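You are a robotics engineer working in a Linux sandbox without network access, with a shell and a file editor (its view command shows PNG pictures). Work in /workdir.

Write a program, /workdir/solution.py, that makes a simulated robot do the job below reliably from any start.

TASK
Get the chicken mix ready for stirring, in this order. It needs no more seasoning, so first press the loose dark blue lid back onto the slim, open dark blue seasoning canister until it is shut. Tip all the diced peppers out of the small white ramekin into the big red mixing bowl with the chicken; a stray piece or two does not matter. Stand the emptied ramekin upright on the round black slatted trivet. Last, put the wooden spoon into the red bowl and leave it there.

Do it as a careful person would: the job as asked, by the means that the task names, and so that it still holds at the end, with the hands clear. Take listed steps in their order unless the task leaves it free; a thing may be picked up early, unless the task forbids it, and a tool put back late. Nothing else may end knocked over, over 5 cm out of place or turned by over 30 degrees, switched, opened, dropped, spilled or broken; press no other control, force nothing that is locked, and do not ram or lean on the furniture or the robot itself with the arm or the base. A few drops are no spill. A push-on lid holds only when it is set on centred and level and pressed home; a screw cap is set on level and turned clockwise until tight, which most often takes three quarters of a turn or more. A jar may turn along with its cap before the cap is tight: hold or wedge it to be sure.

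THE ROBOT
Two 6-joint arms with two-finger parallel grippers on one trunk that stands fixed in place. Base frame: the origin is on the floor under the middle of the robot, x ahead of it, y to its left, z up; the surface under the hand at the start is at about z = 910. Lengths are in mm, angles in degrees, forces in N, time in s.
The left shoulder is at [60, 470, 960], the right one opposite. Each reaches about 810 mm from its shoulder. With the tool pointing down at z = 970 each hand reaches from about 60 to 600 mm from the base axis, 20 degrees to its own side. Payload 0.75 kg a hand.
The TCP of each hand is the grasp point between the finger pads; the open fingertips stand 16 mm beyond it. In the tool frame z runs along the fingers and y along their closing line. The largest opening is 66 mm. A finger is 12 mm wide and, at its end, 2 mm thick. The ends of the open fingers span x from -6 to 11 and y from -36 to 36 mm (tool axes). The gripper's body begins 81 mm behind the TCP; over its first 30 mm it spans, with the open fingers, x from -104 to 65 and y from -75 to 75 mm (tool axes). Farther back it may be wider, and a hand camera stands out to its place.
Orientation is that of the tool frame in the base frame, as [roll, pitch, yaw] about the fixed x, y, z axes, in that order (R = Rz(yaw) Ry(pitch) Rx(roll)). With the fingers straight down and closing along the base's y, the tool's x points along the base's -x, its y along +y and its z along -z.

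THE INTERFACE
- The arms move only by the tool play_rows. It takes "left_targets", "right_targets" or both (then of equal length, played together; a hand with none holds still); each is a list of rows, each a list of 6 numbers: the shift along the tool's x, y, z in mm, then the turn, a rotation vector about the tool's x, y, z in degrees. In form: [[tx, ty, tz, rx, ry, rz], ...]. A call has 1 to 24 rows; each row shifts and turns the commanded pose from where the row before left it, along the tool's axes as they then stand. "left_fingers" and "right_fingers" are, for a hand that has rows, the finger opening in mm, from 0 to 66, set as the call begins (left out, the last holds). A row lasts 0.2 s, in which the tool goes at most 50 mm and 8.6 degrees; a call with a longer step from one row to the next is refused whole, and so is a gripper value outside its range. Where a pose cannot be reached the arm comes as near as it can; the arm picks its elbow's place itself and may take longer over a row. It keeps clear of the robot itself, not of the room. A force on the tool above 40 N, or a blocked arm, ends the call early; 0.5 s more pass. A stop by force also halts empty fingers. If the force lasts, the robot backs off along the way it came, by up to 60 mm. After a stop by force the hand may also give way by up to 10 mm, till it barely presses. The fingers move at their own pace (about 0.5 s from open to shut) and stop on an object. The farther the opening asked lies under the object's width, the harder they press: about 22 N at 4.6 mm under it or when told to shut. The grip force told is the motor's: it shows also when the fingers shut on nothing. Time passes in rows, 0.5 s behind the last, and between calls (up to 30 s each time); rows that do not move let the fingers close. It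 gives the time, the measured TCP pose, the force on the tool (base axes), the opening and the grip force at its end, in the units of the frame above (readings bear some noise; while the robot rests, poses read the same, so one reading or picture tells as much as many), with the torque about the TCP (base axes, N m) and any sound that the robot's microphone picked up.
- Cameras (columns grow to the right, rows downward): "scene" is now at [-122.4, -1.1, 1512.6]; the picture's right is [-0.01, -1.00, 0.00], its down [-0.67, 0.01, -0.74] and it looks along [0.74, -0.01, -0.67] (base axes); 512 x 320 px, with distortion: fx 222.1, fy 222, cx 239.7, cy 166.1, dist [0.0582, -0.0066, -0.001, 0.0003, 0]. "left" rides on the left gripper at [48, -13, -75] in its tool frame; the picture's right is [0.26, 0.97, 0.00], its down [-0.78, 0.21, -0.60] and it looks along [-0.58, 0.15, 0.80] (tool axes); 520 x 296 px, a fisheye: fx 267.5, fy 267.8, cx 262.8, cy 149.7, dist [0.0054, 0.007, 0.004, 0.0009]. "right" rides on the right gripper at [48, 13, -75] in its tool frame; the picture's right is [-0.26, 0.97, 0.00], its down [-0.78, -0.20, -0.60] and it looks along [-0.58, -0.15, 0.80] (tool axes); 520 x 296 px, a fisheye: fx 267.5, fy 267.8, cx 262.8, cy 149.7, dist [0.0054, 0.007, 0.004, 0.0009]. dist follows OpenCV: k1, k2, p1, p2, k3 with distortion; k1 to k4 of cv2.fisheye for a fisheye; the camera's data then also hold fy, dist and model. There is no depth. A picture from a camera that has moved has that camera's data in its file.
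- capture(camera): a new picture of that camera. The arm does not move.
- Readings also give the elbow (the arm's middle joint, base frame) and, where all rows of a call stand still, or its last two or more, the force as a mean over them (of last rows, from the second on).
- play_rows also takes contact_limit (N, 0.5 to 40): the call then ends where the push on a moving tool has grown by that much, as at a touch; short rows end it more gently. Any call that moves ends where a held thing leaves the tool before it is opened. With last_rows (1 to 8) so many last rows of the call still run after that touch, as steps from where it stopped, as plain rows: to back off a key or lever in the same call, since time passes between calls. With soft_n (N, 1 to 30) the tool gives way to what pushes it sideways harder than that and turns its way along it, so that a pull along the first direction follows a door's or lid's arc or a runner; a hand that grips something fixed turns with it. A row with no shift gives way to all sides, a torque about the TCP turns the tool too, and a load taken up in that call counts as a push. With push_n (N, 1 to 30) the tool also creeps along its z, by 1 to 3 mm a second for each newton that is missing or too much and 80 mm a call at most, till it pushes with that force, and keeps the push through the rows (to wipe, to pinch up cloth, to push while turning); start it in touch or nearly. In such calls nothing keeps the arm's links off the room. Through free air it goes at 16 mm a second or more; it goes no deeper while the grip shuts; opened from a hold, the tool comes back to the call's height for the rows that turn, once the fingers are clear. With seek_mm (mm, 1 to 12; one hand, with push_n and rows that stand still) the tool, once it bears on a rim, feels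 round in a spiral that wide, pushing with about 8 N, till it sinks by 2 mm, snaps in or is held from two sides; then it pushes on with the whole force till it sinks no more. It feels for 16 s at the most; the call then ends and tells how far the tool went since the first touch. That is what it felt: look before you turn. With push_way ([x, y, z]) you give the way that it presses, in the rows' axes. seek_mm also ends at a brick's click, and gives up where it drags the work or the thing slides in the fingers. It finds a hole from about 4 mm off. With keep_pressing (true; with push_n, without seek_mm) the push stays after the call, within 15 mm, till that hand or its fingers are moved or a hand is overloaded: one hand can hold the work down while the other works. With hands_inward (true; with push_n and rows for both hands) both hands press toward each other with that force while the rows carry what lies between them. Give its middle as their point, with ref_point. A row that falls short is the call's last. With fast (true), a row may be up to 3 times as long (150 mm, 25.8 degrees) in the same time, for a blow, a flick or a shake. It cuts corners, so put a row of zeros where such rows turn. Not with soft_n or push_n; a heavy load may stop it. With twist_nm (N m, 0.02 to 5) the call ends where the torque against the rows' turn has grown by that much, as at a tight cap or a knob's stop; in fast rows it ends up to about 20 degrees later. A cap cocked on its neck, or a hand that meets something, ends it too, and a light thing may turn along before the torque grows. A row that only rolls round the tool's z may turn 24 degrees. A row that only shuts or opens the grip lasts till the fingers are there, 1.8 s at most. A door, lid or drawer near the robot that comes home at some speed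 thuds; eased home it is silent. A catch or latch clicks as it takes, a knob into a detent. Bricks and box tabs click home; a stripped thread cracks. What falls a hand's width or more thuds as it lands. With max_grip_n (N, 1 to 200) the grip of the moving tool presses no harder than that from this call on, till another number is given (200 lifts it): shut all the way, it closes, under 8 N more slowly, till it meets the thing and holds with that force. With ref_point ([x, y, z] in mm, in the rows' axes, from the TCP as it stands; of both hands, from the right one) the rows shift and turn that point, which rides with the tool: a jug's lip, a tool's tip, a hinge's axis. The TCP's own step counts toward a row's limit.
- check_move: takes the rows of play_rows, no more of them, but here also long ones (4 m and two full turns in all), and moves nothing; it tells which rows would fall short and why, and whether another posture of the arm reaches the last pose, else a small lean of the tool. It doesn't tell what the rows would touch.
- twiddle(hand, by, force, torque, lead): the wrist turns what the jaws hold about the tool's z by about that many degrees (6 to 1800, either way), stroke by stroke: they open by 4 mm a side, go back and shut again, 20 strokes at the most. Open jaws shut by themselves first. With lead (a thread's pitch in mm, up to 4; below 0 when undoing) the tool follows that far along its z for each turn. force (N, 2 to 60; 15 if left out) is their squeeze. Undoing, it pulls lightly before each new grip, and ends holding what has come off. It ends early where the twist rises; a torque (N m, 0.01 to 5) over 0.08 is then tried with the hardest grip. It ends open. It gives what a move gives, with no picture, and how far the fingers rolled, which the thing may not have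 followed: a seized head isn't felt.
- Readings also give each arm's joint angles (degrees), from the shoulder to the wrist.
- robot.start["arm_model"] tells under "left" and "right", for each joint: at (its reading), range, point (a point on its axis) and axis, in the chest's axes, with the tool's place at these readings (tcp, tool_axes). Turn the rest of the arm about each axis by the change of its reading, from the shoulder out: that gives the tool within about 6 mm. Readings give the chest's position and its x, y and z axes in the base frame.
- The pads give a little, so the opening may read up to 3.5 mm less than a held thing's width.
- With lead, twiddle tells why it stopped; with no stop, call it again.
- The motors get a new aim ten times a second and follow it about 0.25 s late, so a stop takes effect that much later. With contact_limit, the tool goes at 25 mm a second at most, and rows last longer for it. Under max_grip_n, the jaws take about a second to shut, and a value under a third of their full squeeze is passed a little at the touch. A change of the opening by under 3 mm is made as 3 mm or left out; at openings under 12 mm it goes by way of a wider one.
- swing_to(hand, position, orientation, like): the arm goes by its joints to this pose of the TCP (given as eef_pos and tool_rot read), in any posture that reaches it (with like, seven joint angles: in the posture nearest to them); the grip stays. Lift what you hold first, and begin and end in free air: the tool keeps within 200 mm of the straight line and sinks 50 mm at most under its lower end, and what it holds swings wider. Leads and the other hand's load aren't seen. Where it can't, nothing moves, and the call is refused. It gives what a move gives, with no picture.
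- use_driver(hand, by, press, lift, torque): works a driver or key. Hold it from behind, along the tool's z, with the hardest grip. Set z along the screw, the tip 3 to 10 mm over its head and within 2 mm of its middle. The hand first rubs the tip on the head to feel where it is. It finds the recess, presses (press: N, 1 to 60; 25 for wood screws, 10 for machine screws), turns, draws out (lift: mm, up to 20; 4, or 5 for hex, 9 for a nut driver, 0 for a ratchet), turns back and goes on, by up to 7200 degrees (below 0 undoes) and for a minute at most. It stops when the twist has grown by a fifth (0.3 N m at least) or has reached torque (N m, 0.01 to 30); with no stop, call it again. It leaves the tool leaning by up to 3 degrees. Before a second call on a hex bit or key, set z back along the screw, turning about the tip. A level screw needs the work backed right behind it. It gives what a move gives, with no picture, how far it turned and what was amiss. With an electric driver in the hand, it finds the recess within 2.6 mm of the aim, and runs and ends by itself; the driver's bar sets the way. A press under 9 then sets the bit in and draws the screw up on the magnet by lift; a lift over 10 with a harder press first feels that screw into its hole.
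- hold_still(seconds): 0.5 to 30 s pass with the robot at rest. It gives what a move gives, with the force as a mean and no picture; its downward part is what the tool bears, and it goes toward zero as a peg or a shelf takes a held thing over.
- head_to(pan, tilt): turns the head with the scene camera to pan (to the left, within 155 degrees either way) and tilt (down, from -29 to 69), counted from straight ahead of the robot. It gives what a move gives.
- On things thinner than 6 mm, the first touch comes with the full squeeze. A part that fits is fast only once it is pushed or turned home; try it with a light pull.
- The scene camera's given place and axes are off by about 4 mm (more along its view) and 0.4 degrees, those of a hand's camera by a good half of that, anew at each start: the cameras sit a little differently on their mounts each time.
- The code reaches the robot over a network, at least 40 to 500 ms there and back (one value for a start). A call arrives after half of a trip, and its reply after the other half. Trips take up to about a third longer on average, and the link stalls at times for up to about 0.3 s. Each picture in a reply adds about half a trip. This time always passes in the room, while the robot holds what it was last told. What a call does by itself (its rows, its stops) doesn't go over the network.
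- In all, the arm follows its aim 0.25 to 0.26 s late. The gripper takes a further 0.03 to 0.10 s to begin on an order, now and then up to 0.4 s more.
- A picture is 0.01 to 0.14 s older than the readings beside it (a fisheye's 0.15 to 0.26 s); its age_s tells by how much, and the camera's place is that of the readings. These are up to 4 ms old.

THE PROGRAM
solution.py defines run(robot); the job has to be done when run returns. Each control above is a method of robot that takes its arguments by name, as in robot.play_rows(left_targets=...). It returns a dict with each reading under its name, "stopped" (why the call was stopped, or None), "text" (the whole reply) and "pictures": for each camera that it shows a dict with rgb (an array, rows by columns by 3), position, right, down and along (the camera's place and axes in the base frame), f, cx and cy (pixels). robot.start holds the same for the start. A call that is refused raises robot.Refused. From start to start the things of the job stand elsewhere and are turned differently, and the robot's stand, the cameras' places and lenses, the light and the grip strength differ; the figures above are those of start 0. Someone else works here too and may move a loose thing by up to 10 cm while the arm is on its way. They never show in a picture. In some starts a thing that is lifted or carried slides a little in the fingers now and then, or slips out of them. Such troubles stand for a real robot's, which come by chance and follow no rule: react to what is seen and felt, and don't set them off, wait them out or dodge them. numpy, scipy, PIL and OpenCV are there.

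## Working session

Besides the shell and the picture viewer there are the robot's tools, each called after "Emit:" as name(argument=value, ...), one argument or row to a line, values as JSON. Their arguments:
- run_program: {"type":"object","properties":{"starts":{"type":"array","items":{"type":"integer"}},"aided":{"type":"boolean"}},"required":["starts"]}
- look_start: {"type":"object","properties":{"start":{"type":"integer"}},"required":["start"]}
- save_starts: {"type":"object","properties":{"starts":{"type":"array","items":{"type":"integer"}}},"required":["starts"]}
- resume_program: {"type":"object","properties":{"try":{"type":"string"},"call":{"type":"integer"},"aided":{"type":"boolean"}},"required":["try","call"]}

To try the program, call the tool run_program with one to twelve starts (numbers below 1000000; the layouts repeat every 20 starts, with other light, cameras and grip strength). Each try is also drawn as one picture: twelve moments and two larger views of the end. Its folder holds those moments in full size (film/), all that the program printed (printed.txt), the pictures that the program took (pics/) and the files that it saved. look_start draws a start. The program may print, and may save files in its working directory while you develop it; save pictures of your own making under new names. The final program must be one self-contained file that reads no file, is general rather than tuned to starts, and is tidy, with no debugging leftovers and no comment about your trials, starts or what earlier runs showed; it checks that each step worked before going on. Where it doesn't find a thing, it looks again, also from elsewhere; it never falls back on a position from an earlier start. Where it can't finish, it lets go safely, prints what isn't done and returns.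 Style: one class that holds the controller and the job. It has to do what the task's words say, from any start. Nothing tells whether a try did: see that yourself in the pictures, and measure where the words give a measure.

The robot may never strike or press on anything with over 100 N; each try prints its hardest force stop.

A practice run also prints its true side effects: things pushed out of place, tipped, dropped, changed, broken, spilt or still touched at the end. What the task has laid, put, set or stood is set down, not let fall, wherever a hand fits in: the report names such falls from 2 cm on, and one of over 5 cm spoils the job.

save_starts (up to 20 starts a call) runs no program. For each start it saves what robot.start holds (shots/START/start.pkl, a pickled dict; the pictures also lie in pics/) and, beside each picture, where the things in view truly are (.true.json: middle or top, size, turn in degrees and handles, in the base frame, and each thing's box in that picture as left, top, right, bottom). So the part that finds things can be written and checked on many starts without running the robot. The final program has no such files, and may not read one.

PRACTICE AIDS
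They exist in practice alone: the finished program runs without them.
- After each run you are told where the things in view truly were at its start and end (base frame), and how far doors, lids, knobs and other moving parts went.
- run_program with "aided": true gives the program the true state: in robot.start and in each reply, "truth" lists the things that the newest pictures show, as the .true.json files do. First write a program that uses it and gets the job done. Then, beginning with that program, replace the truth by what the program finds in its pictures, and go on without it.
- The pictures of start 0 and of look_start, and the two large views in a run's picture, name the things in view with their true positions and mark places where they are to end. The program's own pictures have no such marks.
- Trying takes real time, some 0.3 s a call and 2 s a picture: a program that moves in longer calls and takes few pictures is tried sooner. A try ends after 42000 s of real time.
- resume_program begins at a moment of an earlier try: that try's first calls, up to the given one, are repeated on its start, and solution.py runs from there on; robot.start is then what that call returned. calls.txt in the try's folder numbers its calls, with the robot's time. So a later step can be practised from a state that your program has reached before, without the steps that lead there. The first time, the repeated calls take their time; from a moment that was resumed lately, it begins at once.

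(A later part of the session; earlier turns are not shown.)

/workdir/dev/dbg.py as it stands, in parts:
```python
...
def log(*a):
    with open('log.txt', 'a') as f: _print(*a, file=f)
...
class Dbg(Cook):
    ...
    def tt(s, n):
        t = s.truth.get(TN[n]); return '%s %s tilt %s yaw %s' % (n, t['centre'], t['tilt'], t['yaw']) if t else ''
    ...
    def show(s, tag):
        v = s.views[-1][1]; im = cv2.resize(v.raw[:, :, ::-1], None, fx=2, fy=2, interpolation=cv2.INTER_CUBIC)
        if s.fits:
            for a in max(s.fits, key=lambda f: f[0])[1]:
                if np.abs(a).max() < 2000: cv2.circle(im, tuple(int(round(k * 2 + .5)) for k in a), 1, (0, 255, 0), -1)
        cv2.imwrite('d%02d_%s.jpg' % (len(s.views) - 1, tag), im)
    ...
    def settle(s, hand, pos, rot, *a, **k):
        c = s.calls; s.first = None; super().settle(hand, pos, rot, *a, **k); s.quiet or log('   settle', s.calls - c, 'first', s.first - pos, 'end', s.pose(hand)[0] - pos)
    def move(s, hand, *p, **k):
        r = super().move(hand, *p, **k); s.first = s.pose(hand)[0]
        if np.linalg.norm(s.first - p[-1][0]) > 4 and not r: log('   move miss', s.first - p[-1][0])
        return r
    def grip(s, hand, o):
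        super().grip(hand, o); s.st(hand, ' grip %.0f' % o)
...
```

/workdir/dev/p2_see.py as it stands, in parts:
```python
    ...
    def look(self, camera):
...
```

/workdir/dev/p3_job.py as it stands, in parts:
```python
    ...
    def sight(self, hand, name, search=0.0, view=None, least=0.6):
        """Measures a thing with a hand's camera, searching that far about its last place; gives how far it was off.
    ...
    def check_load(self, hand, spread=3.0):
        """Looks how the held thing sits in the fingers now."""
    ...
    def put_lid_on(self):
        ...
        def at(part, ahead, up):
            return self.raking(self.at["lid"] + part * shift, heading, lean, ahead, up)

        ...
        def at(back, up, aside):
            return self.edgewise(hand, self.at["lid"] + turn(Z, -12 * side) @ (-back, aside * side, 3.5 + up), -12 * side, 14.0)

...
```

```bash
cd /workdir/dev; cat p3_job.py p9_run.py
```

```text
    # ---------------------------------------------------------------- finding things

    def survey(self, *names):
        """Finds things with the head's camera, turning the head and clearing the hands away if need be."""
        missing = list(names)
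        for head in (None, (0, 45), (-30, 50), (30, 50), (0, 62), (0, 40)):
            if head:
                for hand in self.arm:
                    if not self.arm[hand].load:
                        self.park(hand)
                self.call("head_to", pan=head[0], tilt=head[1])
            view = self.look("scene")
            for name in tuple(missing):
                found = self.spot(view, name, self.at[name] * (1, 1, 0) + WORKTOP * Z, 150) if name in self.at else None
                found = found or self.spot(view, name, np.array([300.0, 0.0, WORKTOP]), 700)
                if found:
                    self.note(name, found)
                    missing.remove(name)
            if not missing:
                return view
        raise RuntimeError("can't see the " + " or the ".join(missing))

    def has_moved(self, name):
        """Whether the head's camera, looking past the arm, shows a big thing away from its last place."""
        found = self.spot(self.look("scene"), name, self.at[name], 130)
        if found and np.linalg.norm(found.pos - self.at[name]) > 22:
            self.note(name, found)
            return True
        return False

    def note(self, name, found):
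        self.at[name] = found.pos
        if name == "spoon":
            self.spoon_axes = found.rot

    def best_fit(self, view, name, starts, spread):
        """The fit of a thing's outline that matches best, from these poses."""
        best = None
        for start, reaches in product(starts, ((10, 5, 3, 2), (20, 12, 6, 3, 2))):
            found = self.fit(view, lambda eye: self.outline(name, eye), *start, spread, reaches)
            best = found if not best or found.match > best.match else best
            if best.match > 0.9:
                break
        return best

    def sight(self, hand, name, search=0.0, view=None, least=0.6):
        """Measures a thing with a hand's camera, searching that far about its last place; gives how far it was off.

        The things stand level, so a lean in the picture is the tool's own skew, and is corrected."""
        view = view or self.look(hand)
        rim = (10.0 if name == "spoon" else SIZE[name][1]) * Z
        starts = [(self.at[name] + rim, self.spoon_axes if name == "spoon" else np.eye(3))]
        seen = search and self.spot(view, name, self.at[name], search)
        if seen:
            starts += [(view.pos + far * (seen.pos + rim - view.pos), seen.rot) for far in (1.0, 1.15, 0.87)]
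        shift, tilt = (10.0, 3.0) if search else (2.5, 1.0)
        found = self.best_fit(view, name, starts, [shift, shift, shift, tilt, tilt, 5.0 if name == "spoon" else 0.01])
        if found.match < least:
            raise RuntimeError("the %s can't be made out" % name)
        pos, rot = self.pose(hand)
        level = turn(np.degrees(np.cross(found.rot[:, 2], Z))) if name != "spoon" else np.eye(3)
        self.arm[hand].skew = self.arm[hand].skew @ rot.T @ level @ rot
        found.pos = pos + level @ (found.pos - pos) - rim
        off = np.linalg.norm(found.pos - self.at[name])
        self.note(name, found)
        return off

    # ---------------------------------------------------------------- holding things

    def hand_for(self, name):
        return "left" if self.at[name][1] > 0 else "right"

    def take_up(self, hand, name, opening, play, rim, axes=np.eye(3)):
        """Notes how a thing sits in the hand that has just shut on it, how it may swing there, and the opening that frees it."""
        pos, rot = self.pose(hand)
        self.arm[hand].load = SimpleNamespace(name=name, opening=opening, play=play, taken_at=(pos, rot), pos=rot.T @ (rim - pos), rot=rot.T @ axes)
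        if not self.holds(hand):
            raise RuntimeError("the fingers have missed the %s" % name)

    def holds(self, hand):
        return bool(self.arm[hand].load) and self.now[hand + "_width"] > 1.0 and self.now[hand + "_finger_force"] > 3.0

    def check_load(self, hand, spread=3.0):
        """Looks how the held thing sits in the fingers now."""
        load, view = self.arm[hand].load, self.look(hand)
        if not self.holds(hand):
            raise RuntimeError("the %s has slipped" % load.name)
        pos, rot = self.pose(hand)
        swings = [rot @ turn(load.play, times) for times in (0, 1, -1, 2, -2)]
        starts = [(pos + rot @ TIP + swing @ (load.pos - TIP), swing @ load.rot) for swing in swings]
        found = self.best_fit(view, load.name, starts, [spread] * 5 + [spread if load.name == "spoon" else 0.01])
        if found.match > 0.5:
            load.pos, load.rot = rot.T @ (found.pos - pos), rot.T @ found.rot
        return view

    def let_go(self, hand):
        """Opens the fingers and draws them away from the thing."""
        load, self.arm[hand].load = self.arm[hand].load, None
        self.grip(hand, load.opening)
        if self.now[hand + "_finger_force"] > 2.0:
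            # The gripper leaves out very small changes, so the opening is asked for again from farther in.
            self.grip(hand, self.now[hand + "_width"] - 3.5)
            self.grip(hand, load.opening)
        pos, rot = self.pose(hand)
        if load.name == "lid":
            ahead = unit(rot[:, 2] * (1, 1, 0))
            self.move(hand, (pos + 5 * ahead, rot), (pos + 8 * ahead + 14 * Z, rot), step=3)
        else:
            self.move(hand, (pos + 40 * Z, rot), step=8)

    def put_back(self, hand):
        """Sets what the hand still holds down where it came from."""
        load = self.arm[hand].load
        if self.holds(hand):
            pos, rot = load.taken_at
            if np.linalg.norm((self.pose(hand)[0] - pos)[:2]) > 15:
                self.rise(hand, 1090.0, step=15)
                self.move(hand, self.above(hand, pos, rot, 1090.0), step=20)
            self.move(hand, (pos + 12 * Z, rot), step=15)
            self.move(hand, (pos + Z, rot), step=3)
        self.let_go(hand)

    # ---------------------------------------------------------------- the lid
    # The lid is wider than the jaws open, so it is slid part way over the worktop's edge and taken by its faces.

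    @staticmethod
    def raking(centre, heading, lean, ahead, up):
        """The pose that has the fingertips so far beyond and above a point, to pull it against the heading."""
        rot = leaning(heading, lean)
        return centre + ahead * flat(heading) + up * Z - rot @ HEEL, rot

    @staticmethod
    def edgewise(hand, tips, heading, pitch):
        """The pose with the fingers nearly level, one above the other, and the camera on the upper side."""
        rot = leaning(heading, 90.0 - pitch, 90.0 if hand == "right" else -90.0)
        return tips - rot @ TIP, rot

    def put_lid_on(self):
        for _ in range(6):
            self.clear_hands()
            self.survey("canister", "bowl")
            hand, inside = self.hand_for("canister"), self.lid_inside()
            inward = abs(self.arm[hand].shoulder[1] - self.at["lid"][1])
            if inside < 22 and 210 < inward < 400:
                self.take_lid(hand)
                return self.set_lid(hand)
            self.pull_lid(hand, inside, 17 if inside < 60 and 210 < inward < 400 else 38)
        raise RuntimeError("the lid won't come to the worktop's edge")

    def lid_inside(self):
        """How far the lid's middle lies behind the worktop's front edge, the last steep rise in brightness before it."""
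        view = self.survey("lid")
        lid = self.at["lid"] = self.best_fit(view, "lid", [(self.at["lid"] + 7 * Z, np.eye(3))], [3, 3] + [0.01] * 4).pos - 7 * Z
        steps, sides = np.arange(170.0 - lid[0], 25.0), np.r_[-120:-44:5, 45:121:5]
        light = -self.sample(self.shade(view, "darkness"), self.project(view, lid + steps[:, None, None] * X + sides[:, None] * Y))
        rise = gaussian_filter1d(np.median(np.log(light + 0.02), axis=1), 2.0, order=1)
        steep = np.flatnonzero(rise > 0.02)
        if not len(steep):
            raise RuntimeError("can't see the worktop's edge")
        steep = steep[steep > steep[-1] - 12]
        inside = -steps[steep[rise[steep].argmax()]]
        self.edge = lid[0] - inside
        return inside

    def pull_lid(self, hand, inside, wanted):
        """Pulls the lid with the open fingers until it is as far inside the edge as wanted, where the hand can get at it."""
        lid, shoulder, options = self.at["lid"], self.arm[hand].shoulder[1], []
        for inward, offset, lean in product((*range(240, 381, 35), abs(shoulder - lid[1])), range(-24, 25, 12), (0, 12, 24)):
            shift = np.array([wanted - inside, shoulder - np.sign(shoulder) * np.clip(inward, 220, 390) - lid[1], 0.0])
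            heading = heading_of(-shift) + offset
            poses = [self.raking(lid + part * shift, heading, lean, 32, 0) for part in np.linspace(0, 1, 8)]
            cost = 0.05 * np.linalg.norm(shift) + 0.3 * abs(offset) + 0.1 * lean + 20 * (inward < 235)
            options.append((cost, (shift, heading, lean), [self.raking(lid, heading, lean, -10 - lean, 60), *poses]))
        (shift, heading, lean), q = self.choose(hand, options)

        def at(part, ahead, up):
            return self.raking(self.at["lid"] + part * shift, heading, lean, ahead, up)

        self.travel(hand, *at(0, -10 - lean, 60), q, fingers=44)
        if self.sight(hand, "lid", 130) < 22:
            self.move(hand, at(0, 38, 25), at(0, 38, 10))
            self.move(hand, at(0, 38, 0), step=4)
            self.move(hand, at(0, 29, -1), at(1, 29, -1), step=4 + 0.04 * np.linalg.norm(shift))
            self.move(hand, at(1, 35, 3), at(1, 35, 25), step=10)
            self.at["lid"] = self.at["lid"] + shift

    def take_lid(self, hand):
        side = -np.sign(self.arm[hand].shoulder[1])

        def at(back, up, aside):
            return self.edgewise(hand, self.at["lid"] + turn(Z, -12 * side) @ (-back, aside * side, 3.5 + up), -12 * side, 14.0)

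        _, q = self.choose(hand, [(0, None, [at(75, 35, 0), at(20, 0, 0)])])
        self.travel(hand, *at(75, 35, 0), q, fingers=66)
        self.sight(hand, "lid", 80)
        if self.at["lid"][0] > self.edge + 34:
            raise RuntimeError("the lid has been moved")
        self.settle(hand, *at(56, 18, 8), 1.5, 1, fingers=36)
        self.sight(hand, "lid", 30)
        self.settle(hand, *at(44, 0, 7), 1.2, 2, fingers=24)
        self.sight(hand, "lid")
        self.settle(hand, *at(34.0 - self.depth, 0, 7), 1.0, 2, step=6)
        self.grip(hand, 0)
        pos, rot = self.pose(hand)
        tilt, tips = turn(rot[:, 0], 16.0 * side), pos + rot @ TIP
        centre = tilt @ ((self.at["lid"] - tips) * (1, 1, 0) + self.now[hand + "_width"] / 2 * Z)
        self.take_up(hand, "lid", 14, 4 * X, tips + centre, tilt)

    def set_lid(self, hand):
        """Hooks the lid's far side over the canister's rim, then draws the lower finger out from under its near side."""
        load, side = self.arm[hand].load, np.sign(-self.arm[hand].shoulder[1])

        def at(ahead, up, aside=0.0):
            rot = self.edgewise(hand, 0.0, heading, 20.0)[1]
            rot = turn(np.degrees(np.cross(rot @ load.rot[:, 2], unit(Z + 0.25 * flat(heading))))) @ rot
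            return self.at["canister"] + turn(Z, heading) @ (ahead, aside * side, 110 + up) - rot @ load.pos, rot

        def sight_canister(*search):
            view = self.check_load(hand)
            pos, rot = self.pose(hand)
            self.hide(view, pos + (load.pos + np.vstack([rings(0, 35), rings(-7, 35)]) @ load.rot.T) @ rot.T)
            return self.sight(hand, "canister", *search, view=view)

        pos, rot = self.pose(hand)
        self.move(hand, (pos + 25 * Z, rot), (pos + 45 * X + 140 * Z, rot), step=20)
        self.check_load(hand)
        options = []
        for heading in range(-40, 41, 10):
            options.append((0.2 * abs(heading), heading, [at(-30, 55), at(0, 10), at(-30, 10)]))
        heading, _ = self.choose(hand, options, self.joints(hand))
        self.move(hand, at(-30, 55, 0))
        if sight_canister(130) > 12:
            self.move(hand, at(-30, 55, 0))
            sight_canister(40)
        self.settle(hand, *at(-5, 40, -6), 1.5, 1)
        sight_canister()
        self.settle(hand, *at(8, 26), 1.0, 2)
        self.check_load(hand)
        self.settle(hand, *at(8, 11.5), 1.0, 2, step=4)
        self.check_load(hand)
        self.move(hand, at(1.5, 11.5), step=2)
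        self.check_load(hand)
        self.arm[hand].load = None
        self.grip(hand, load.opening)
        self.look(hand); self.show('open')
        for back in (-2, -5, -8, -11, -14):
            self.move(hand, at(back, 11), step=3)
            self.look(hand); self.show('back'); log(back, self.tt('lid'), self.tt('canister'))
        self.move(hand, at(-40, 11), at(-40, 35, 8), step=15)
        self.at["lid"] = self.at["canister"] + 106.5 * Z
        self.sight(hand, "lid", least=0)

    def press_lid(self):
        hand = self.hand_for("lid")
        heading = self.bearing(hand, self.at["lid"])

        def tips_at(lean, back, up):
            rot = leaning(heading, lean)
            return self.at["lid"] + (7 + up) * Z - back * flat(heading) - rot @ TIP, rot

        lean, q = self.choose(hand, [(lean, lean, [tips_at(lean, 10, 22), tips_at(lean, 0, 0)]) for lean in range(15, 45, 5)])
        self.travel(hand, *tips_at(lean, 10, 22), q, fingers=66)
        self.sight(hand, "lid", 130, least=0.35)
        self.settle(hand, *tips_at(lean, 0, 10), 1.2, 2, fingers=0, rest=2)
        self.move(hand, tips_at(lean, 0, -1), step=3)
        try:
            for force in (10, 18, 24, 28):
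                self.press(hand, *tips_at(lean, 0, -1), *np.linspace(force - 8, force, 6))
                if "snap" in self.now["text"]:
                    break
        except RuntimeError as stop:
            print("pressing ended early:", stop)
        snapped = "snap" in self.now["text"]
        self.move(hand, tips_at(lean, 0, 22), step=5)
        if not snapped:
            raise RuntimeError("the lid has not snapped home")

    # ---------------------------------------------------------------- the ramekin
    # It is pinched by its wall, with the hand's camera looking into it, and is tipped by rolling the hand over.

    @staticmethod
    def pinch(foot, heading, side, up=0.0):
        """The pose that pinches the wall of a ramekin standing at 'foot', which then is on that side (left: 1) of the fingers."""
        rot = leaning(heading, 45.0, 180.0)
        return foot + turn(Z, heading) @ (9.0, -46.0 * side, 58.0 - 19.0 + up) - rot @ TIP, rot

    def pouring(self, hand, start, side, rim, axes):
        """The ways to tip a ramekin, whose rim and axes are given in the tool's, over the bowl, from the pose 'start'."""
        bowl, shape = self.at["bowl"], rim + np.vstack([rings(0, 49), rings(-58, 45)]) @ axes.T
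        bearing = self.bearing(hand, bowl)
        for short, offset in product((0, 20, 40), range(-90, 91, 15)):
            poses = []
            for part in np.linspace(0, 1, 7):
                rot = leaning(bearing + offset, 45 + 52 * part ** 1.5, 180 * (1 - side * part))
                height = WORKTOP + 112 - min((BODY @ rot.T)[:, 2].min() - 21, (shape @ rot.T)[:, 2].min() - 30 * (1 - 2 * part))
                poses.append(((bowl - short * flat(bearing) - rot @ rim) * (1, 1, 0) + height * Z, rot))
            yield 0.5 * short + 0.1 * abs(offset), poses, [self.above(hand, *start, poses[0][0][2]), *poses]

    def standing(self, hand, start, rim, axes):
        """The ways to stand a held ramekin on the trivet, from the pose 'start'."""
        level = turn(np.degrees(np.cross(start[1] @ axes[:, 2], Z))) @ start[1]
        for yaw in range(-120, 121, 15):
            rot = turn(Z, yaw) @ level
            pos = self.at["trivet"] + (18 + 58) * Z - rot @ rim
            outward = abs((pos - TOOL_LENGTH * rot[:, 2])[1]) - abs(self.arm[hand].shoulder[1])
            yield 0.1 * abs(yaw) + 0.3 * max(outward, 0), (pos, rot), [(pos * (1, 1, 0) + start[0][2] * Z, rot), (pos, rot)]

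    def take_ramekin(self):
        self.clear_hands()
        self.survey("ramekin", "bowl", "trivet")
        hand = self.hand_for("ramekin")
        foot, options = self.at["ramekin"], []
        for offset, side in product(range(-100, 101, 10), (1, -1)):
            heading = self.bearing(hand, foot) + offset
            options.append((0.1 * abs(offset), (heading, side), [self.pinch(foot, heading, side, up) for up in (70, 0)]))
        for (heading, side), q in self.ways(hand, options):
            pos, rot = self.pinch(foot, heading, side)
            held = rot.T @ (foot + 58 * Z - pos), rot.T
            if any(self.ways(hand, self.pouring(hand, (pos, rot), side, *held), q)):
                break
        else:
            raise RuntimeError("no grip on the ramekin would let it be tipped")
        self.travel(hand, *self.pinch(foot, heading, side, 70), q, fingers=18)
        self.sight(hand, "ramekin", 130)
        self.settle(hand, *self.pinch(self.at["ramekin"], heading, side, 33), 1.5, 1)
        self.sight(hand, "ramekin", 40)
        self.settle(hand, *self.pinch(self.at["ramekin"], heading, side, 25), 1.0, 2)
        self.move(hand, self.pinch(self.at["ramekin"], heading, side), step=5)
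        self.grip(hand, 0)
        self.take_up(hand, "ramekin", 18, 10 * Y, self.at["ramekin"] + 58 * Z)
        self.side = side
        self.move(hand, self.pinch(self.at["ramekin"], heading, side, 20), step=5)
        self.check_load(hand, 5.0)

    def peppers_left(self, hand):
        """The share of the ramekin's inside that still has the colour of peppers."""
        view, load = self.check_load(hand), self.arm[hand].load
        pos, rot = self.pose(hand)
        inside = np.vstack([circle(radius, 0.0, np.arange(0, 360, 100 / radius)) for radius in np.arange(1, 43, 1.7)])
        pixels = self.project(view, pos + (load.pos + inside @ load.rot.T) @ rot.T)
        seen = self.sample(view.free, pixels, "constant") > 0.9
        return (self.sample(self.shade(view, "pepper"), pixels)[seen] > 0.6).mean()

    def tip_peppers(self):
        self.take_ramekin()
        hand = self.hand_for("ramekin")
        load = self.arm[hand].load
        self.rise(hand, 1100.0, step=15)
        self.survey("bowl")
        for _ in range(3):
            poses, _ = self.choose(hand, self.pouring(hand, self.pose(hand), self.side, load.pos, load.rot), self.joints(hand))
            self.move(hand, self.above(hand, *self.pose(hand), poses[0][0][2]), poses[0], step=20, swing=4)
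            if not self.has_moved("bowl"):
                break
        self.check_load(hand)
        self.move(hand, *poses[1:], step=12, swing=3.5)
        for _ in range(4):
            if self.peppers_left(hand) < 0.02:
                break
            self.move(hand, *[poses[-2], poses[-1]] * 2, swing=7)
        left = self.peppers_left(hand)
        self.move(hand, *poses[-2::-1], step=20)
        if left > 0.05:
            raise RuntimeError("peppers are still in the ramekin")

    def stand_ramekin(self):
        hand = self.hand_for("ramekin")
        if not self.arm[hand].load:
            self.take_ramekin()
            self.rise(hand, 1100.0, step=15)
        load = self.arm[hand].load
        self.check_load(hand)
        self.survey("trivet")
        for _ in range(3):
            (pos, rot), _ = self.choose(hand, self.standing(hand, self.pose(hand), load.pos, load.rot), self.joints(hand))
            self.move(hand, self.above(hand, pos, rot, self.pose(hand)[0][2]), step=25)
            if not self.has_moved("trivet"):
                break
        self.move(hand, (pos + 25 * Z, rot), step=20)
        self.check_load(hand)
        rot = turn(np.degrees(np.cross(rot @ load.rot[:, 2], Z))) @ rot
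        self.lower(hand, self.at["trivet"] + (18 + 58) * Z - rot @ load.pos, rot, 12.0)
        self.at["ramekin"] = self.pose(hand)[0] + rot @ load.pos - 58 * Z
        self.let_go(hand)
        if self.sight(hand, "ramekin") > 20:
            raise RuntimeError("the ramekin doesn't stand where it was set")

    # ---------------------------------------------------------------- the spoon

    def spoon_grip(self, along, flip, lean, roll, up=0.0):
        """The pose that holds the handle so far from the head, leaning along the handle and rolled about it."""
        axes = turn(Z, heading_of(self.spoon_axes[:, 0]))
        rot = axes @ turn(X, roll) @ leaning(0.0, lean, flip)
        return self.at["spoon"] + axes @ (-along, 0, 10) + (9.0 - TIP[2]) * rot[:, 2] - TIP[0] * rot[:, 0] + up * Z, rot

    def laying(self, hand, start, head, axes):
        """The ways to lay a held spoon with its head on the food and its handle on the bowl's rim."""
        for yaw, roll, past in product(range(0, 360, 15), range(-45, 46, 15), (20, 0)):
            spoon = turn(Z, yaw) @ turn(Y, 20.0) @ turn(X, roll)
            rot = spoon @ axes.T
            pos = self.at["bowl"] + (112 + 6) * Z - 133 * flat(yaw) + (142 + past) * spoon[:, 0] - rot @ head
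            cost = 0.4 * abs(roll) - 0.4 * past + 0.03 * np.linalg.norm(turn_between(start[1], rot))
            yield cost, (pos, rot), [self.above(hand, *start, 1080.0), self.above(hand, pos, rot, 1080.0), (pos, rot)]

    def take_spoon(self, hand):
        options = [(0.2 * (grip[0] - 88) + 0.2 * abs(grip[2]) + 0.8 * abs(grip[3]), grip, [self.spoon_grip(*grip, up) for up in (60, 0)])
                   for grip in product((88, 125), (0, 180), range(-30, 46, 15), range(-24, 25, 8))]
        for grip, q in self.ways(hand, options):
            pos, rot = self.spoon_grip(*grip)
            if any(self.ways(hand, self.laying(hand, (pos, rot), rot.T @ (self.at["spoon"] + 10 * Z - pos), rot.T @ self.spoon_axes), q)):
                break
        else:
            raise RuntimeError("no grip on the spoon would get it to the bowl")
        self.travel(hand, *self.above(hand, *self.spoon_grip(*grip), 1030.0), q, fingers=28)
        self.sight(hand, "spoon", 130)
        self.settle(hand, *self.spoon_grip(*grip, 30), 1.5, 1)
        self.sight(hand, "spoon", 30)
        self.lower(hand, *self.spoon_grip(*grip, 3), 5.0)
        self.grip(hand, 0)
        self.take_up(hand, "spoon", 28, 5 * Y, self.at["spoon"] + 10 * Z, self.spoon_axes)
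        self.move(hand, self.spoon_grip(*grip, 30), step=6)
        self.check_load(hand)

    def lay_spoon(self):
        self.clear_hands()
        self.survey("spoon", "bowl", "canister")
        hand = self.hand_for("spoon")
        self.take_spoon(hand)
        load = self.arm[hand].load
        self.rise(hand, 1080.0, step=20)
        self.check_load(hand)
        self.has_moved("bowl")
        for _ in range(3):
            (pos, rot), _ = self.choose(hand, self.laying(hand, self.pose(hand), load.pos, load.rot), self.joints(hand))
            self.move(hand, self.above(hand, pos, rot, 1090.0), step=25)
            if not self.has_moved("bowl"):
                break
        self.check_load(hand)
        self.lower(hand, pos, rot, 14.0)
        self.let_go(hand)

    # ---------------------------------------------------------------- the job

    def clear_hands(self):
        """Sets down whatever is still held and takes both hands back to where they started."""
        for hand, arm in self.arm.items():
            for _ in range(3):
                try:
                    if arm.load:
                        self.put_back(hand)
                    self.park(hand)
                    break
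                except RuntimeError as trouble:
                    print("while clearing the %s hand: %s" % (hand, trouble))

    def attempt(self, words, step):
        """Tries a step up to four times, and tells whether it worked."""
        for _ in range(4):
            try:
                step()
                return True
            except RuntimeError as trouble:
                print("could not %s: %s" % (words, trouble))
                self.clear_hands()
        return False

    def run(self):
        steps = [("set the lid on the canister", self.put_lid_on), ("press the lid shut", self.press_lid),
                 ("tip the peppers into the bowl", self.tip_peppers), ("stand the ramekin on the trivet", self.stand_ramekin),
                 ("put the spoon into the bowl", self.lay_spoon)]
        while steps and self.attempt(*steps[0]):
            steps.pop(0)
        self.clear_hands()
        print("not done: " + "; ".join(words for words, _ in steps) if steps else "done")
def run(robot):
    Cook(robot).run()
```

```bash
cd /workdir/dev; cat dbg.py; cat e5.py; cat e3.py; cat mk.sh; cat off.py; cat f.sh last.sh
```

```text
import pickle, builtins, os, traceback
np.set_printoptions(precision=1, suppress=True, linewidth=220)
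_print = builtins.print
def log(*a):
    with open('log.txt', 'a') as f: _print(*a, file=f)
def print(*a): _print(*a); log('PRINT', *a)
def rv(R): return Rotation.from_matrix(R).as_rotvec(degrees=True)
TN = {'lid': 'canister lid', 'canister': 'seasoning canister', 'ramekin': 'ramekin', 'bowl': 'mixing bowl', 'trivet': 'trivet', 'spoon': 'wooden spoon'}
class Dbg(Cook):
    n = 0; calls = 0; long = 90; quiet = True
    def __init__(s, robot):
        s.truth = {}; s.views = []; s.fits = []; s.tnote(robot.start)
        super().__init__(robot); s.fits = []
    def tnote(s, r):
        for t in r.get('truth') or []:
            if isinstance(t, dict) and 'name' in t: s.truth[t['name']] = t
    def T(s, n):
        t = s.truth.get(TN[n])
        if not t: return np.full(3, np.nan)
        c = np.array(t['centre'], float)
        if n == 'spoon': return c + 108.5 * flat(t['yaw']) - 12 * Z
        return c - SIZE[n][1] / 2 * Z
    def tt(s, n):
        t = s.truth.get(TN[n]); return '%s %s tilt %s yaw %s' % (n, t['centre'], t['tilt'], t['yaw']) if t else ''
    def call(s, name, **a):
        r = super().call(name, **a); s.tnote(r); s.calls += 1
        if r['stopped']: log('   STOP', s.calls, name, r['stopped'][:s.long])
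        extra = [l for l in r['text'].split('\n') if not l.startswith(('t:', 'left', 'right', 'chest', 'head ', 'taken', 'truth', 'stop'))]
        if extra: log('   TEXT', s.calls, extra)
        return r
    def view_of(s, picture, pos, rot):
        v = Cook.view_of(picture, pos, rot); v.raw = picture['rgb']; return v
    def look(s, c):
        v = super().look(c); s.views.append((c, v, {k: x for k, x in s.now.items() if k not in ('pictures', 'text', 'truth')}, {h: (a.skew, a.load and dict(vars(a.load))) for h, a in s.arm.items()}, dict(s.truth), dict(s.at))); s.fits = []; return v
    def fit(s, view, outline, *a, **k):
        f = super().fit(view, outline, *a, **k)
        pts = np.vstack([p for _, p, _ in outline(f.rot.T @ (view.pos - f.pos))])
        s.fits.append((f.match, s.project(view, f.pos + pts @ f.rot.T), f.pos.copy(), f.rot)); return f
    def spot(s, view, name, near, reach):
        f = super().spot(view, name, near, reach); s.score = f.score if f else 0; s.last = f.pos if f else np.full(3, np.nan); return f
    def show(s, tag):
        v = s.views[-1][1]; im = cv2.resize(v.raw[:, :, ::-1], None, fx=2, fy=2, interpolation=cv2.INTER_CUBIC)
        if s.fits:
            for a in max(s.fits, key=lambda f: f[0])[1]:
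                if np.abs(a).max() < 2000: cv2.circle(im, tuple(int(round(k * 2 + .5)) for k in a), 1, (0, 255, 0), -1)
        cv2.imwrite('d%02d_%s.jpg' % (len(s.views) - 1, tag), im)
    def st(s, h, tag=''):
        p, R = s.pose(h)
        log('%-12s c%d t=%.0f' % (tag, s.calls, s.now['t']), 'pos', p, 'lead', s.arm[h].aim[0] - p, 'F', np.array(s.now[h + '_ft_force']), 'w', s.now[h + '_width'], 'g', s.now[h + '_finger_force'], 'q', s.joints(h).round().astype(int))
    def survey(s, *names):
        v = super().survey(*names); log('survey c%d' % s.calls, *['%s %s %s' % (n, s.at[n][:2], (s.at[n] - s.T(n))[:2]) for n in names]); return v
    def sight(s, hand, name, search=0., view=None, *a, **k):
        s.score = 0; s.fits = []
        try:
            off = super().sight(hand, name, search, view, *a, **k); return off
        finally:
            s.show(name); log(' sight v%d' % (len(s.views) - 1), name, s.at[name], 'err', s.at[name] - s.T(name), 'skew', rv(s.arm[hand].skew), 'score %.2f' % s.score, 'match', '%.2f/%d' % (max([0] + [f[0] for f in s.fits]), len(s.fits)))
    def check_load(s, hand, *a, **k):
        l = s.arm[hand].load
        try: return super().check_load(hand, *a, **k)
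        finally:
            s.show('held'); p, R = s.pose(hand)
            log(' load v%d' % (len(s.views) - 1), l.name, l.pos, 'tilt', (R @ l.rot)[:2, 2] * 57.3, 'at', p + R @ l.pos, 'w', s.now[hand + '_width'], 'g', s.now[hand + '_finger_force'], 'match', '%.2f/%d' % (max([0] + [f[0] for f in s.fits]), len(s.fits)), '| true', s.tt(l.name), s.tt('canister') if l.name == 'lid' else '')
    def choose(s, hand, *a, **k):
        c, q = super().choose(hand, *a, **k); log(' choose', c if np.isscalar(c) else '', q.round()); return c, q
    def lower(s, hand, pos, rot, *a):
        c = s.calls; super().lower(hand, pos, rot, *a); log(' lower', s.calls - c, 'calls, end', s.pose(hand)[0] - pos)
    def peppers_left(s, hand):
        x = super().peppers_left(hand); log(' peppers %.3f' % x); return x
    def has_moved(s, n):
        a = s.at[n]; r = super().has_moved(n); log(' moved', n, r, s.last - a, 'score %.2f' % s.score); return r
    def lid_inside(s):
        i = super().lid_inside(); log(' inside %.1f true %.1f' % (i, s.T('lid')[0] - (s.T('bowl')[0] - 180)), s.at['lid'], 'score %.2f' % s.score, 'match %.2f' % s.fits[-1][0]); return i
    def travel(s, hand, *a, **k):
        super().travel(hand, *a, **k); s.st(hand, ' travel')
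    def settle(s, hand, pos, rot, *a, **k):
        c = s.calls; s.first = None; super().settle(hand, pos, rot, *a, **k); s.quiet or log('   settle', s.calls - c, 'first', s.first - pos, 'end', s.pose(hand)[0] - pos)
    def move(s, hand, *p, **k):
        r = super().move(hand, *p, **k); s.first = s.pose(hand)[0]
        if np.linalg.norm(s.first - p[-1][0]) > 4 and not r: log('   move miss', s.first - p[-1][0])
        return r
    def grip(s, hand, o):
        super().grip(hand, o); s.st(hand, ' grip %.0f' % o)
    def press(s, hand, pos, rot, *f):
        super().press(hand, pos, rot, *f); s.st(hand, ' press %d' % f[-1])
    def save(s):
        for c, v, *_ in s.views: v.rgb = None; v.shades = {}; v.free = v.free.astype(np.uint8)
        pickle.dump((s.robot.start, s.views), open('views.pkl', 'wb'))
def run(robot):
    j = EXP(robot)
    try: j.run()
    except Exception: log(traceback.format_exc()[-700:])
    log('END t=%.0f calls %d' % (j.now['t'], j.calls), *[j.tt(n) for n in TN]); j.save()
EXP = Dbg
class E(Dbg):
    depth = 7
    def run(s):
        s.put_lid_on(); log(s.tt('lid'), s.tt('canister')); s.press_lid()
EXP = E
class EXP(Dbg):
    def run(s):
        for w, st in (('tip', s.tip_peppers), ('stand', s.stand_ramekin), ('spoon', s.lay_spoon)):
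            try: st()
            except RuntimeError as e: log('FAIL', w, e); s.clear_hands()
        s.clear_hands()
#!/bin/sh
# mk.sh [dbg [experiment]] : builds ../solution.py
cd /workdir/dev
if [ -z "$1" ]; then cat p0_head.py p1_arm.py p2_see.py p3_job.py p9_run.py > ../solution.py
else cat p0_head.py p1_arm.py p2_see.py p3_job.py dbg.py $2 > ../solution.py; fi
python3 -m py_compile ../solution.py && rm -rf ../__pycache__
# offline helpers: load a run's views with the current code
import pickle, sys, types, numpy as np
src = ''.join(open('/workdir/dev/' + f).read() for f in ('p0_head.py', 'p1_arm.py', 'p2_see.py', 'p3_job.py'))
exec(src)
np.set_printoptions(precision=1, suppress=True, linewidth=220)
def rv(R): return Rotation.from_matrix(R).as_rotvec(degrees=True)
def load(run):
    start, views = pickle.load(open('/workdir/runs/%s/views.pkl' % run, 'rb'))
    c = Cook(types.SimpleNamespace(start=start))
    out = []
    for cam, v, now, arms, truth, at in views:
        pic = dict(rgb=v.raw, f=v.focus[0], fy=v.focus[1], cx=v.centre[0], cy=v.centre[1], dist=v.dist, model='fisheye' if v.on_hand else 'x')
        w = Cook.view_of(pic, v.pos, v.rot); w.free = v.free.astype(np.float32); w.raw = v.raw
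        out.append(types.SimpleNamespace(cam=cam, view=w, now=now, arms=arms, truth=truth, at=at))
    return c, out
def enter(c, s):
    c.now.update(s.now); c.at = dict(s.at)
    for h, (sk, l) in s.arms.items():
        c.arm[h].skew = sk; c.arm[h].load = l and types.SimpleNamespace(**l)
#!/bin/sh
/workdir/dev/last.sh . ${2:-200} | grep -v "^survey\|choose\|travel\|^   [ a-ln-z]\|^  File\|^Traceback\|${1:-XXX}" | sed 's/yaw [-0-9.]*//g; s/\.0\([], ]\)/\1/g; s/  */ /g'
#!/bin/sh
# last.sh [pattern] : logs of the newest run_program call
cd /workdir; n=$(ls -dt runs/* | head -1 | sed 's/_start.*//')
for r in $(ls -d ${n}_start* | sort -V); do echo "== $r"; grep -E "${1:-.}" $r/log.txt | cut -c1-${2:-230}; done
```

```bash
cd /workdir; ls runs/041_start1/ | head -50; dev/f.sh "XXX" 220 | tail -60; cat dev/mont.py
```

```text
calls.txt
d02_lid.jpg
d05_lid.jpg
d08_lid.jpg
d09_lid.jpg
d10_lid.jpg
d11_held.jpg
d12_canister.jpg
d12_held.jpg
d13_canister.jpg
d13_held.jpg
d14_canister.jpg
d14_held.jpg
d15_held.jpg
d16_held.jpg
d17_held.jpg
d18_open.jpg
d19_back.jpg
d20_back.jpg
d21_back.jpg
d22_back.jpg
d23_back.jpg
d24_lid.jpg
d25_lid.jpg
film
film.png
log.txt
pics
printed.txt
solution.py
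views.pkl
 inside 15.6 true 15 [ 229.6 -233.1 910. ] score 0.78 match 1.00
 sight v8 lid [ 232.8 -236.3 904.3] err [-2.2 -8.3 -6.2] skew [-1.6 -1. -0.1] score 0.59 match 1.00/2
 sight v9 lid [ 231.6 -235.9 904.4] err [-3.4 -7.9 -6.1] skew [-1.5 -1. -0.2] score 0.63 match 1.00/1
 sight v10 lid [ 231.5 -235.5 904.3] err [-3.5 -7.5 -6.2] skew [-1.6 -1. -0.2] score 0.00 match 0.97/1
 grip 0 c39 t=57 pos [ 189.5 -221.5 913. ] lead [-0.7 -0.5 0.3] F [ 1.4 -1.7 6. ] w 7.5 g 21.9 q [ 102 17 134 -63 87 -116]
 load v11 lid [-4.1 3. 46.1] tilt [13.9 -2.5] at [ 277.7 -236.1 1043.3] w 6.2 g 21.9 match 0.94/1 | true lid [279, -232, 1048] tilt 14 canister [400, -280, 965] tilt 0 
 load v12 lid [-4. 3.1 45.8] tilt [13.9 -0.2] at [ 368.6 -284.2 1074.2] w 6.2 g 21.8 match 0.91/1 | true lid [370, -281, 1077] tilt 14 canister [400, -280, 965] tilt 0 
 sight v12 canister [ 396.5 -283.5 904.6] err [-3.5 -3.5 -5.4] skew [-1.7 -1.2 -1.1] score 0.79 match 0.99/1
 load v13 lid [-4. 3. 45.9] tilt [14.1 -0.2] at [ 392.4 -289.5 1053.2] w 6.2 g 21.9 match 0.98/1 | true lid [393, -286, 1055] tilt 15 canister [400, -280, 965] tilt 0 
 sight v13 canister [ 395.9 -283.7 906.4] err [-4.1 -3.7 -3.6] skew [-1.8 -1.3 -1.5] score 0.00 match 0.86/2
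 load v14 lid [-4. 2.9 45.5] tilt [14.1 -0.1] at [ 404. -283.1 1042.7] w 6.2 g 21.3 match 1.00/1 | true lid [405, -279, 1045] tilt 15 canister [400, -280, 965] tilt 0 
 load v15 lid [-4. 2.8 45.7] tilt [14.3 0.5] at [ 403.4 -283.7 1027.1] w 6.2 g 21.6 match 0.79/10 | true lid [405, -279, 1029] tilt 15 canister [400, -280, 965] tilt 0 
 load v16 lid [-4. 2.8 45.6] tilt [14. -0.1] at [ 398.3 -283.3 1028.5] w 6.2 g 22.2 match 0.79/10 | true lid [399, -279, 1031] tilt 14 canister [399, -280, 966] tilt 1 
 grip 14 c57 t=77 pos [ 352.1 -280.1 1035.8] lead [-1.2 -1.3 7.3] F [ 8. 7.9 -2. ] w 14.2 g 0 q [ 62 -17 144 -95 58 -144]
-2 lid [404, -281, 1022] tilt 8 canister [400, -280, 965] tilt 0 
-5 lid [404, -281, 1022] tilt 8 canister [400, -280, 965] tilt 0 
-8 lid [404, -281, 1022] tilt 8 canister [400, -280, 965] tilt 0 
-11 lid [404, -281, 1022] tilt 8 canister [400, -280, 965] tilt 0 
-14 lid [404, -281, 1022] tilt 8 canister [400, -280, 965] tilt 0 
 sight v23 lid [ 394.9 -285.8 1013.7] err [-9.1 -4.8 -4.8] skew [-3.1 -1.4 -1.7] score 0.00 match 0.56/2
lid [404, -281, 1022] tilt 8 canister [400, -280, 965] tilt 0 
 sight v24 lid [ 395.8 -278.2 1031.1] err [-8.2 2.8 12.6] skew [-2.9 1.5 -1.8] score 0.56 match 0.39/8
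 press 10 c79 t=103 pos [ 388.8 -280.2 1045.5] lead [-0.9 0.5 -2.1] F [2.9 0.3 8. ] w 0 g 17 q [ 32 -5 100 -3 71 6]
 press 18 c80 t=105 pos [ 386.9 -280.6 1043.7] lead [-3.6 0.2 -9.5] F [ 2.2 2.6 14.8] w 0 g 17.3 q [ 31 -5 100 -3 72 6]
 press 24 c81 t=107 pos [ 383.9 -280. 1040.6] lead [ -4.1 -0.9 -13.2] F [ 2.8 1.7 18.1] w 0 g 17.4 q [ 32 -5 100 -2 72 6]
 TEXT 82 ['heard: snap']
 press 28 c82 t=109 pos [ 383. -280.1 1040.1] lead [ -5.6 -1.2 -17.1] F [ 7.2 3.8 27.5] w 0 g 17.2 q [ 32 -5 100 -2 72 6]
END t=112 calls 83 lid [400, -281, 1018] tilt 0 canister [400, -281, 965] tilt 0 ramekin [360, 190, 939] tilt 0 bowl [400, -50, 966] tilt 0 trivet [340, 3
== runs/041_start1
 inside 121.6 true 120 [ 347.6 -379.5 910. ] score 0.87 match 1.00
 sight v2 lid [ 337. -375.9 909.5] err [-3. 4.1 -1. ] skew [-0.2 -4.9 0. ] score 1.00 match 0.99/2
 move miss [ 2.7 -3.8 2.1]
 inside 41.6 true 39 [ 264.6 -230.3 910. ] score 0.76 match 1.00
 sight v5 lid [ 251.2 -231.6 907.2] err [-7.8 -0.6 -3.3] skew [ 2.5 -3.4 -1.1] score 0.97 match 1.00/2
 inside 11.8 true 11 [ 235.8 -229. 910. ] score 0.62 match 1.00
 sight v8 lid [ 227.7 -260.3 899.9] err [ -3.3 -30.3 -10.6] skew [-3. -2.5 2.8] score 0.56 match 1.00/4
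 sight v9 lid [ 229.3 -258.6 900.8] err [ -1.7 -28.6 -9.7] skew [-2.4 -2.4 2.9] score 0.56 match 0.97/1
 sight v10 lid [ 229.1 -258.3 901.4] err [ -1.9 -28.3 -9.1] skew [-2.5 -2.5 2.5] score 0.00 match 0.90/2
 grip 0 c37 t=61 pos [ 187.5 -244.8 910.7] lead [-1.6 0.1 -0. ] F [ 2.7 -5.1 7.9] w 7.2 g 29 q [ 104 14 140 -62 85 -116]
 load v11 lid [-2.3 2.2 44.9] tilt [15.3 -3.5] at [ 276.7 -256.7 1042.9] w 6.1 g 29 match 0.70/10 | true lid [278, -237, 1055] tilt 14 canister [400, -280, 965] tilt 0 
 load v12 lid [-2.4 2.1 44.9] tilt [14.3 -0.4] at [ 377.9 -279.6 1074.2] w 6.1 g 28.9 match 0.93/1 | true lid [378, -262, 1085] tilt 13 canister [400, -280, 965] tilt 0 
 sight v12 canister [ 395.8 -299.9 899.9] err [ -4.2 -19.9 -10.1] skew [-4.4 -3.3 -0.6] score 0.83 match 0.92/3
 load v13 lid [-2.3 2.1 44.8] tilt [13.8 -0.3] at [ 365.8 -299.3 1066.3] w 6.1 g 29.5 match 0.83/10 | true lid [365, -282, 1074] tilt 14 canister [400, -280, 965] tilt 0 
 sight v13 canister [ 399.1 -300.4 900.3] err [ -0.9 -20.4 -9.7] skew [-4.2 -3.2 -0.4] score 0.78 match 0.96/1
 load v14 lid [-2.3 2. 44.9] tilt [14.4 0.3] at [ 394.5 -307.2 1048.2] w 6.1 g 28.4 match 1.00/1 | true lid [394, -288, 1055] tilt 15 canister [400, -280, 965] tilt 0 
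 sight v14 canister [ 398.8 -299.6 900.7] err [ -1.2 -19.6 -9.3] skew [-3.7 -3.4 -0.9] score 0.00 match 0.86/2
 load v15 lid [-2.3 1.8 44.8] tilt [14.6 -0.4] at [ 406.6 -300.8 1034.9] w 6.1 g 28.8 match 1.00/1 | true lid [405, -280, 1042] tilt 15 canister [400, -280, 965] tilt 0 
 load v16 lid [-2.3 1.8 45. ] tilt [14.3 0.1] at [ 407.4 -300.2 1021.6] w 6.1 g 28.9 match 0.82/10 | true lid [406, -278, 1029] tilt 15 canister [400, -280, 965] tilt 0 
 load v17 lid [-2.3 1.7 45.1] tilt [14.2 -0.5] at [ 400.3 -298.9 1023.2] w 6.1 g 28.8 match 0.80/10 | true lid [398, -277, 1030] tilt 15 canister [398, -279, 966] tilt 2 
 grip 14 c57 t=86 pos [ 355.1 -296.8 1029.5] lead [-0.6 -1.9 6.9] F [ 7.7 8. -2.4] w 14.1 g 0.1 q [ 58 -20 147 -100 53 -143]
-2 lid [408, -280, 1022] tilt 9 canister [400, -280, 965] tilt 0 
-5 lid [408, -280, 1022] tilt 9 canister [400, -280, 965] tilt 0 
-8 lid [408, -280, 1022] tilt 9 canister [400, -280, 965] tilt 0 
-11 lid [408, -280, 1022] tilt 9 canister [400, -280, 965] tilt 0 
-14 lid [408, -280, 1022] tilt 9 canister [400, -280, 965] tilt 0 
 sight v24 lid [ 398.2 -304.8 1006.3] err [ -9.8 -24.8 -12.2] skew [-4.8 -3.4 -1.2] score 0.00 match 0.46/2
lid [408, -280, 1022] tilt 9 canister [400, -280, 965] tilt 0 
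 sight v25 lid [ 398.2 -304.8 1006.3] err [ -9.8 -24.8 -13.2] skew [-4.8 -3.4 -1.2] score 0.44 match 0.15/8
RuntimeError: the lid can't be made out
END t=105 calls 74 lid [408, -280, 1023] tilt 2 canister [400, -280, 965] tilt 0 ramekin [360, 190, 939] tilt 0 bowl [400, -50, 966] tilt 0 trivet [340, 3
import sys,cv2,numpy as np,os
def mont(files,out,scale=2,cols=2,labels=None):
    ims=[]
    for k,f in enumerate(files):
        im=cv2.imread(f) if isinstance(f,str) else f
        im=cv2.resize(im,None,fx=scale,fy=scale,interpolation=cv2.INTER_CUBIC)
        lab = labels[k] if labels else (f.replace('runs/','').replace('/pics','') if isinstance(f,str) else str(k))
        cv2.putText(im,lab,(5,16),0,0.5,(0,255,255),1)
        ims.append(im)
    H=max(i.shape[0] for i in ims);W=max(i.shape[1] for i in ims)
    rows=(len(ims)+cols-1)//cols
    M=np.zeros((rows*H,cols*W,3),np.uint8)
    for k,im in enumerate(ims):
        r,c=divmod(k,cols);M[r*H:r*H+im.shape[0],c*W:c*W+im.shape[1]]=im
    cv2.imwrite(out,M)
if __name__=='__main__':
    mont(sys.argv[3:],'/workdir/dev/m.png',float(sys.argv[1]),int(sys.argv[2]))
```

```bash
cd /workdir; python3 dev/mont.py 0.75 2 runs/041_start1/d14_canister.jpg runs/041_start1/d17_held.jpg runs/041_start1/d18_open.jpg runs/041_start1/d23_back.jpg runs/041_start1/d24_lid.jpg runs/041_start1/d25_lid.jpg
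```

```text
(no output)
```

View /workdir/dev/m.png

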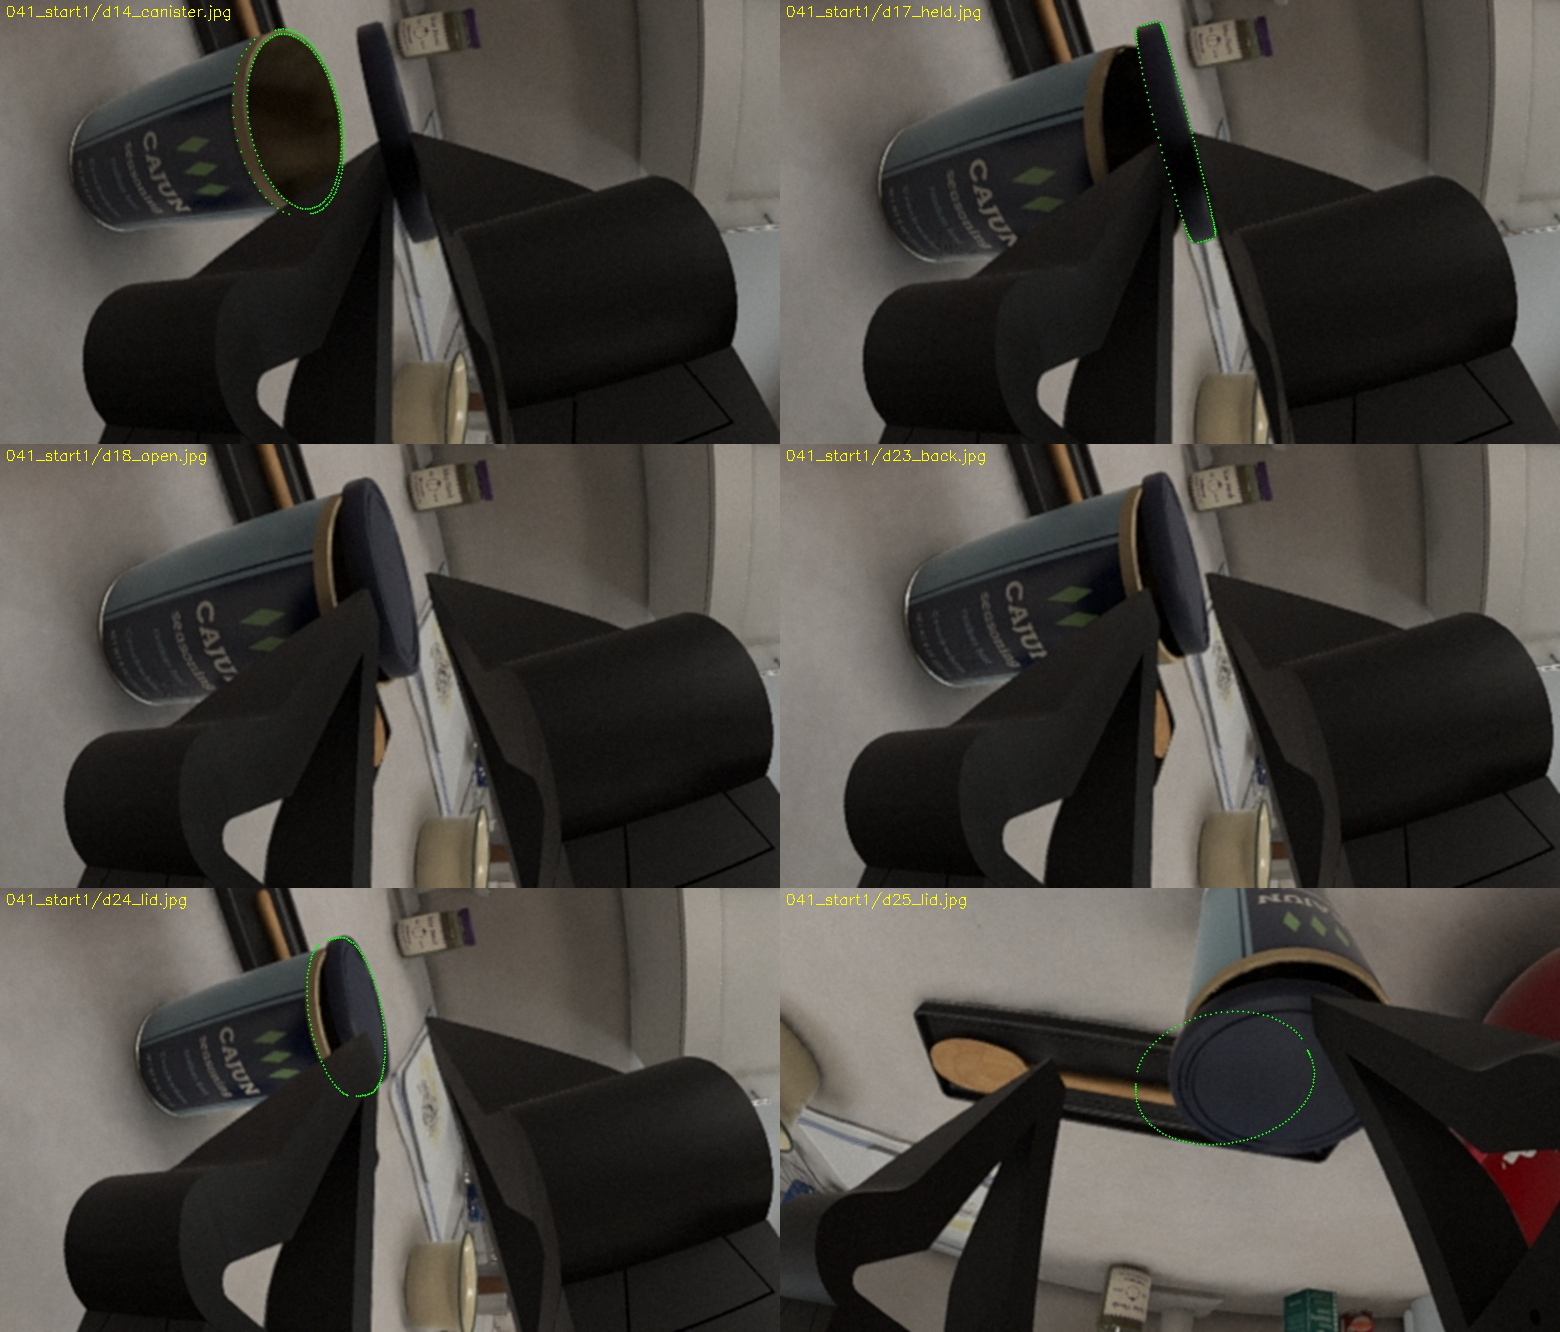

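```bash
cd /workdir/dev; python3 - <<'E'
s=open('p3_job.py').read()
a=s.index("        self.settle(hand, *at(8, 26), 1.0, 2)")
b=s.index("    def press_lid")
s=s[:a]+'''        self.settle(hand, *at(7, 24), 1.0, 2)
        self.check_load(hand)
        self.settle(hand, *at(6, 11), 0.8, 3, step=4)
        self.check_load(hand)
        self.arm[hand].load = None
        self.grip(hand, 11)
        self.look(hand); self.show('open'); log('open', self.tt('lid'), self.tt('canister'))
        for back in (2, -2, -6, -10):
            self.move(hand, at(back, 11), step=2)
            self.look(hand); self.show('back'); log(back, self.tt('lid'), self.tt('canister'))
        self.move(hand, at(-40, 11), at(-40, 35, 8), step=15)
        self.at["lid"] = self.at["canister"] + 106.5 * Z
        self.sight(hand, "lid", least=0)

'''+s[b:]
open('p3_job.py','w').write(s)
E
cat > e5.py <<'E'
class E(Dbg):
    depth = 9
    def run(s):
        s.put_lid_on(); log(s.tt('lid'), s.tt('canister'))
EXP = E
E
./mk.sh dbg e5.py
```

```text
(no output)
```

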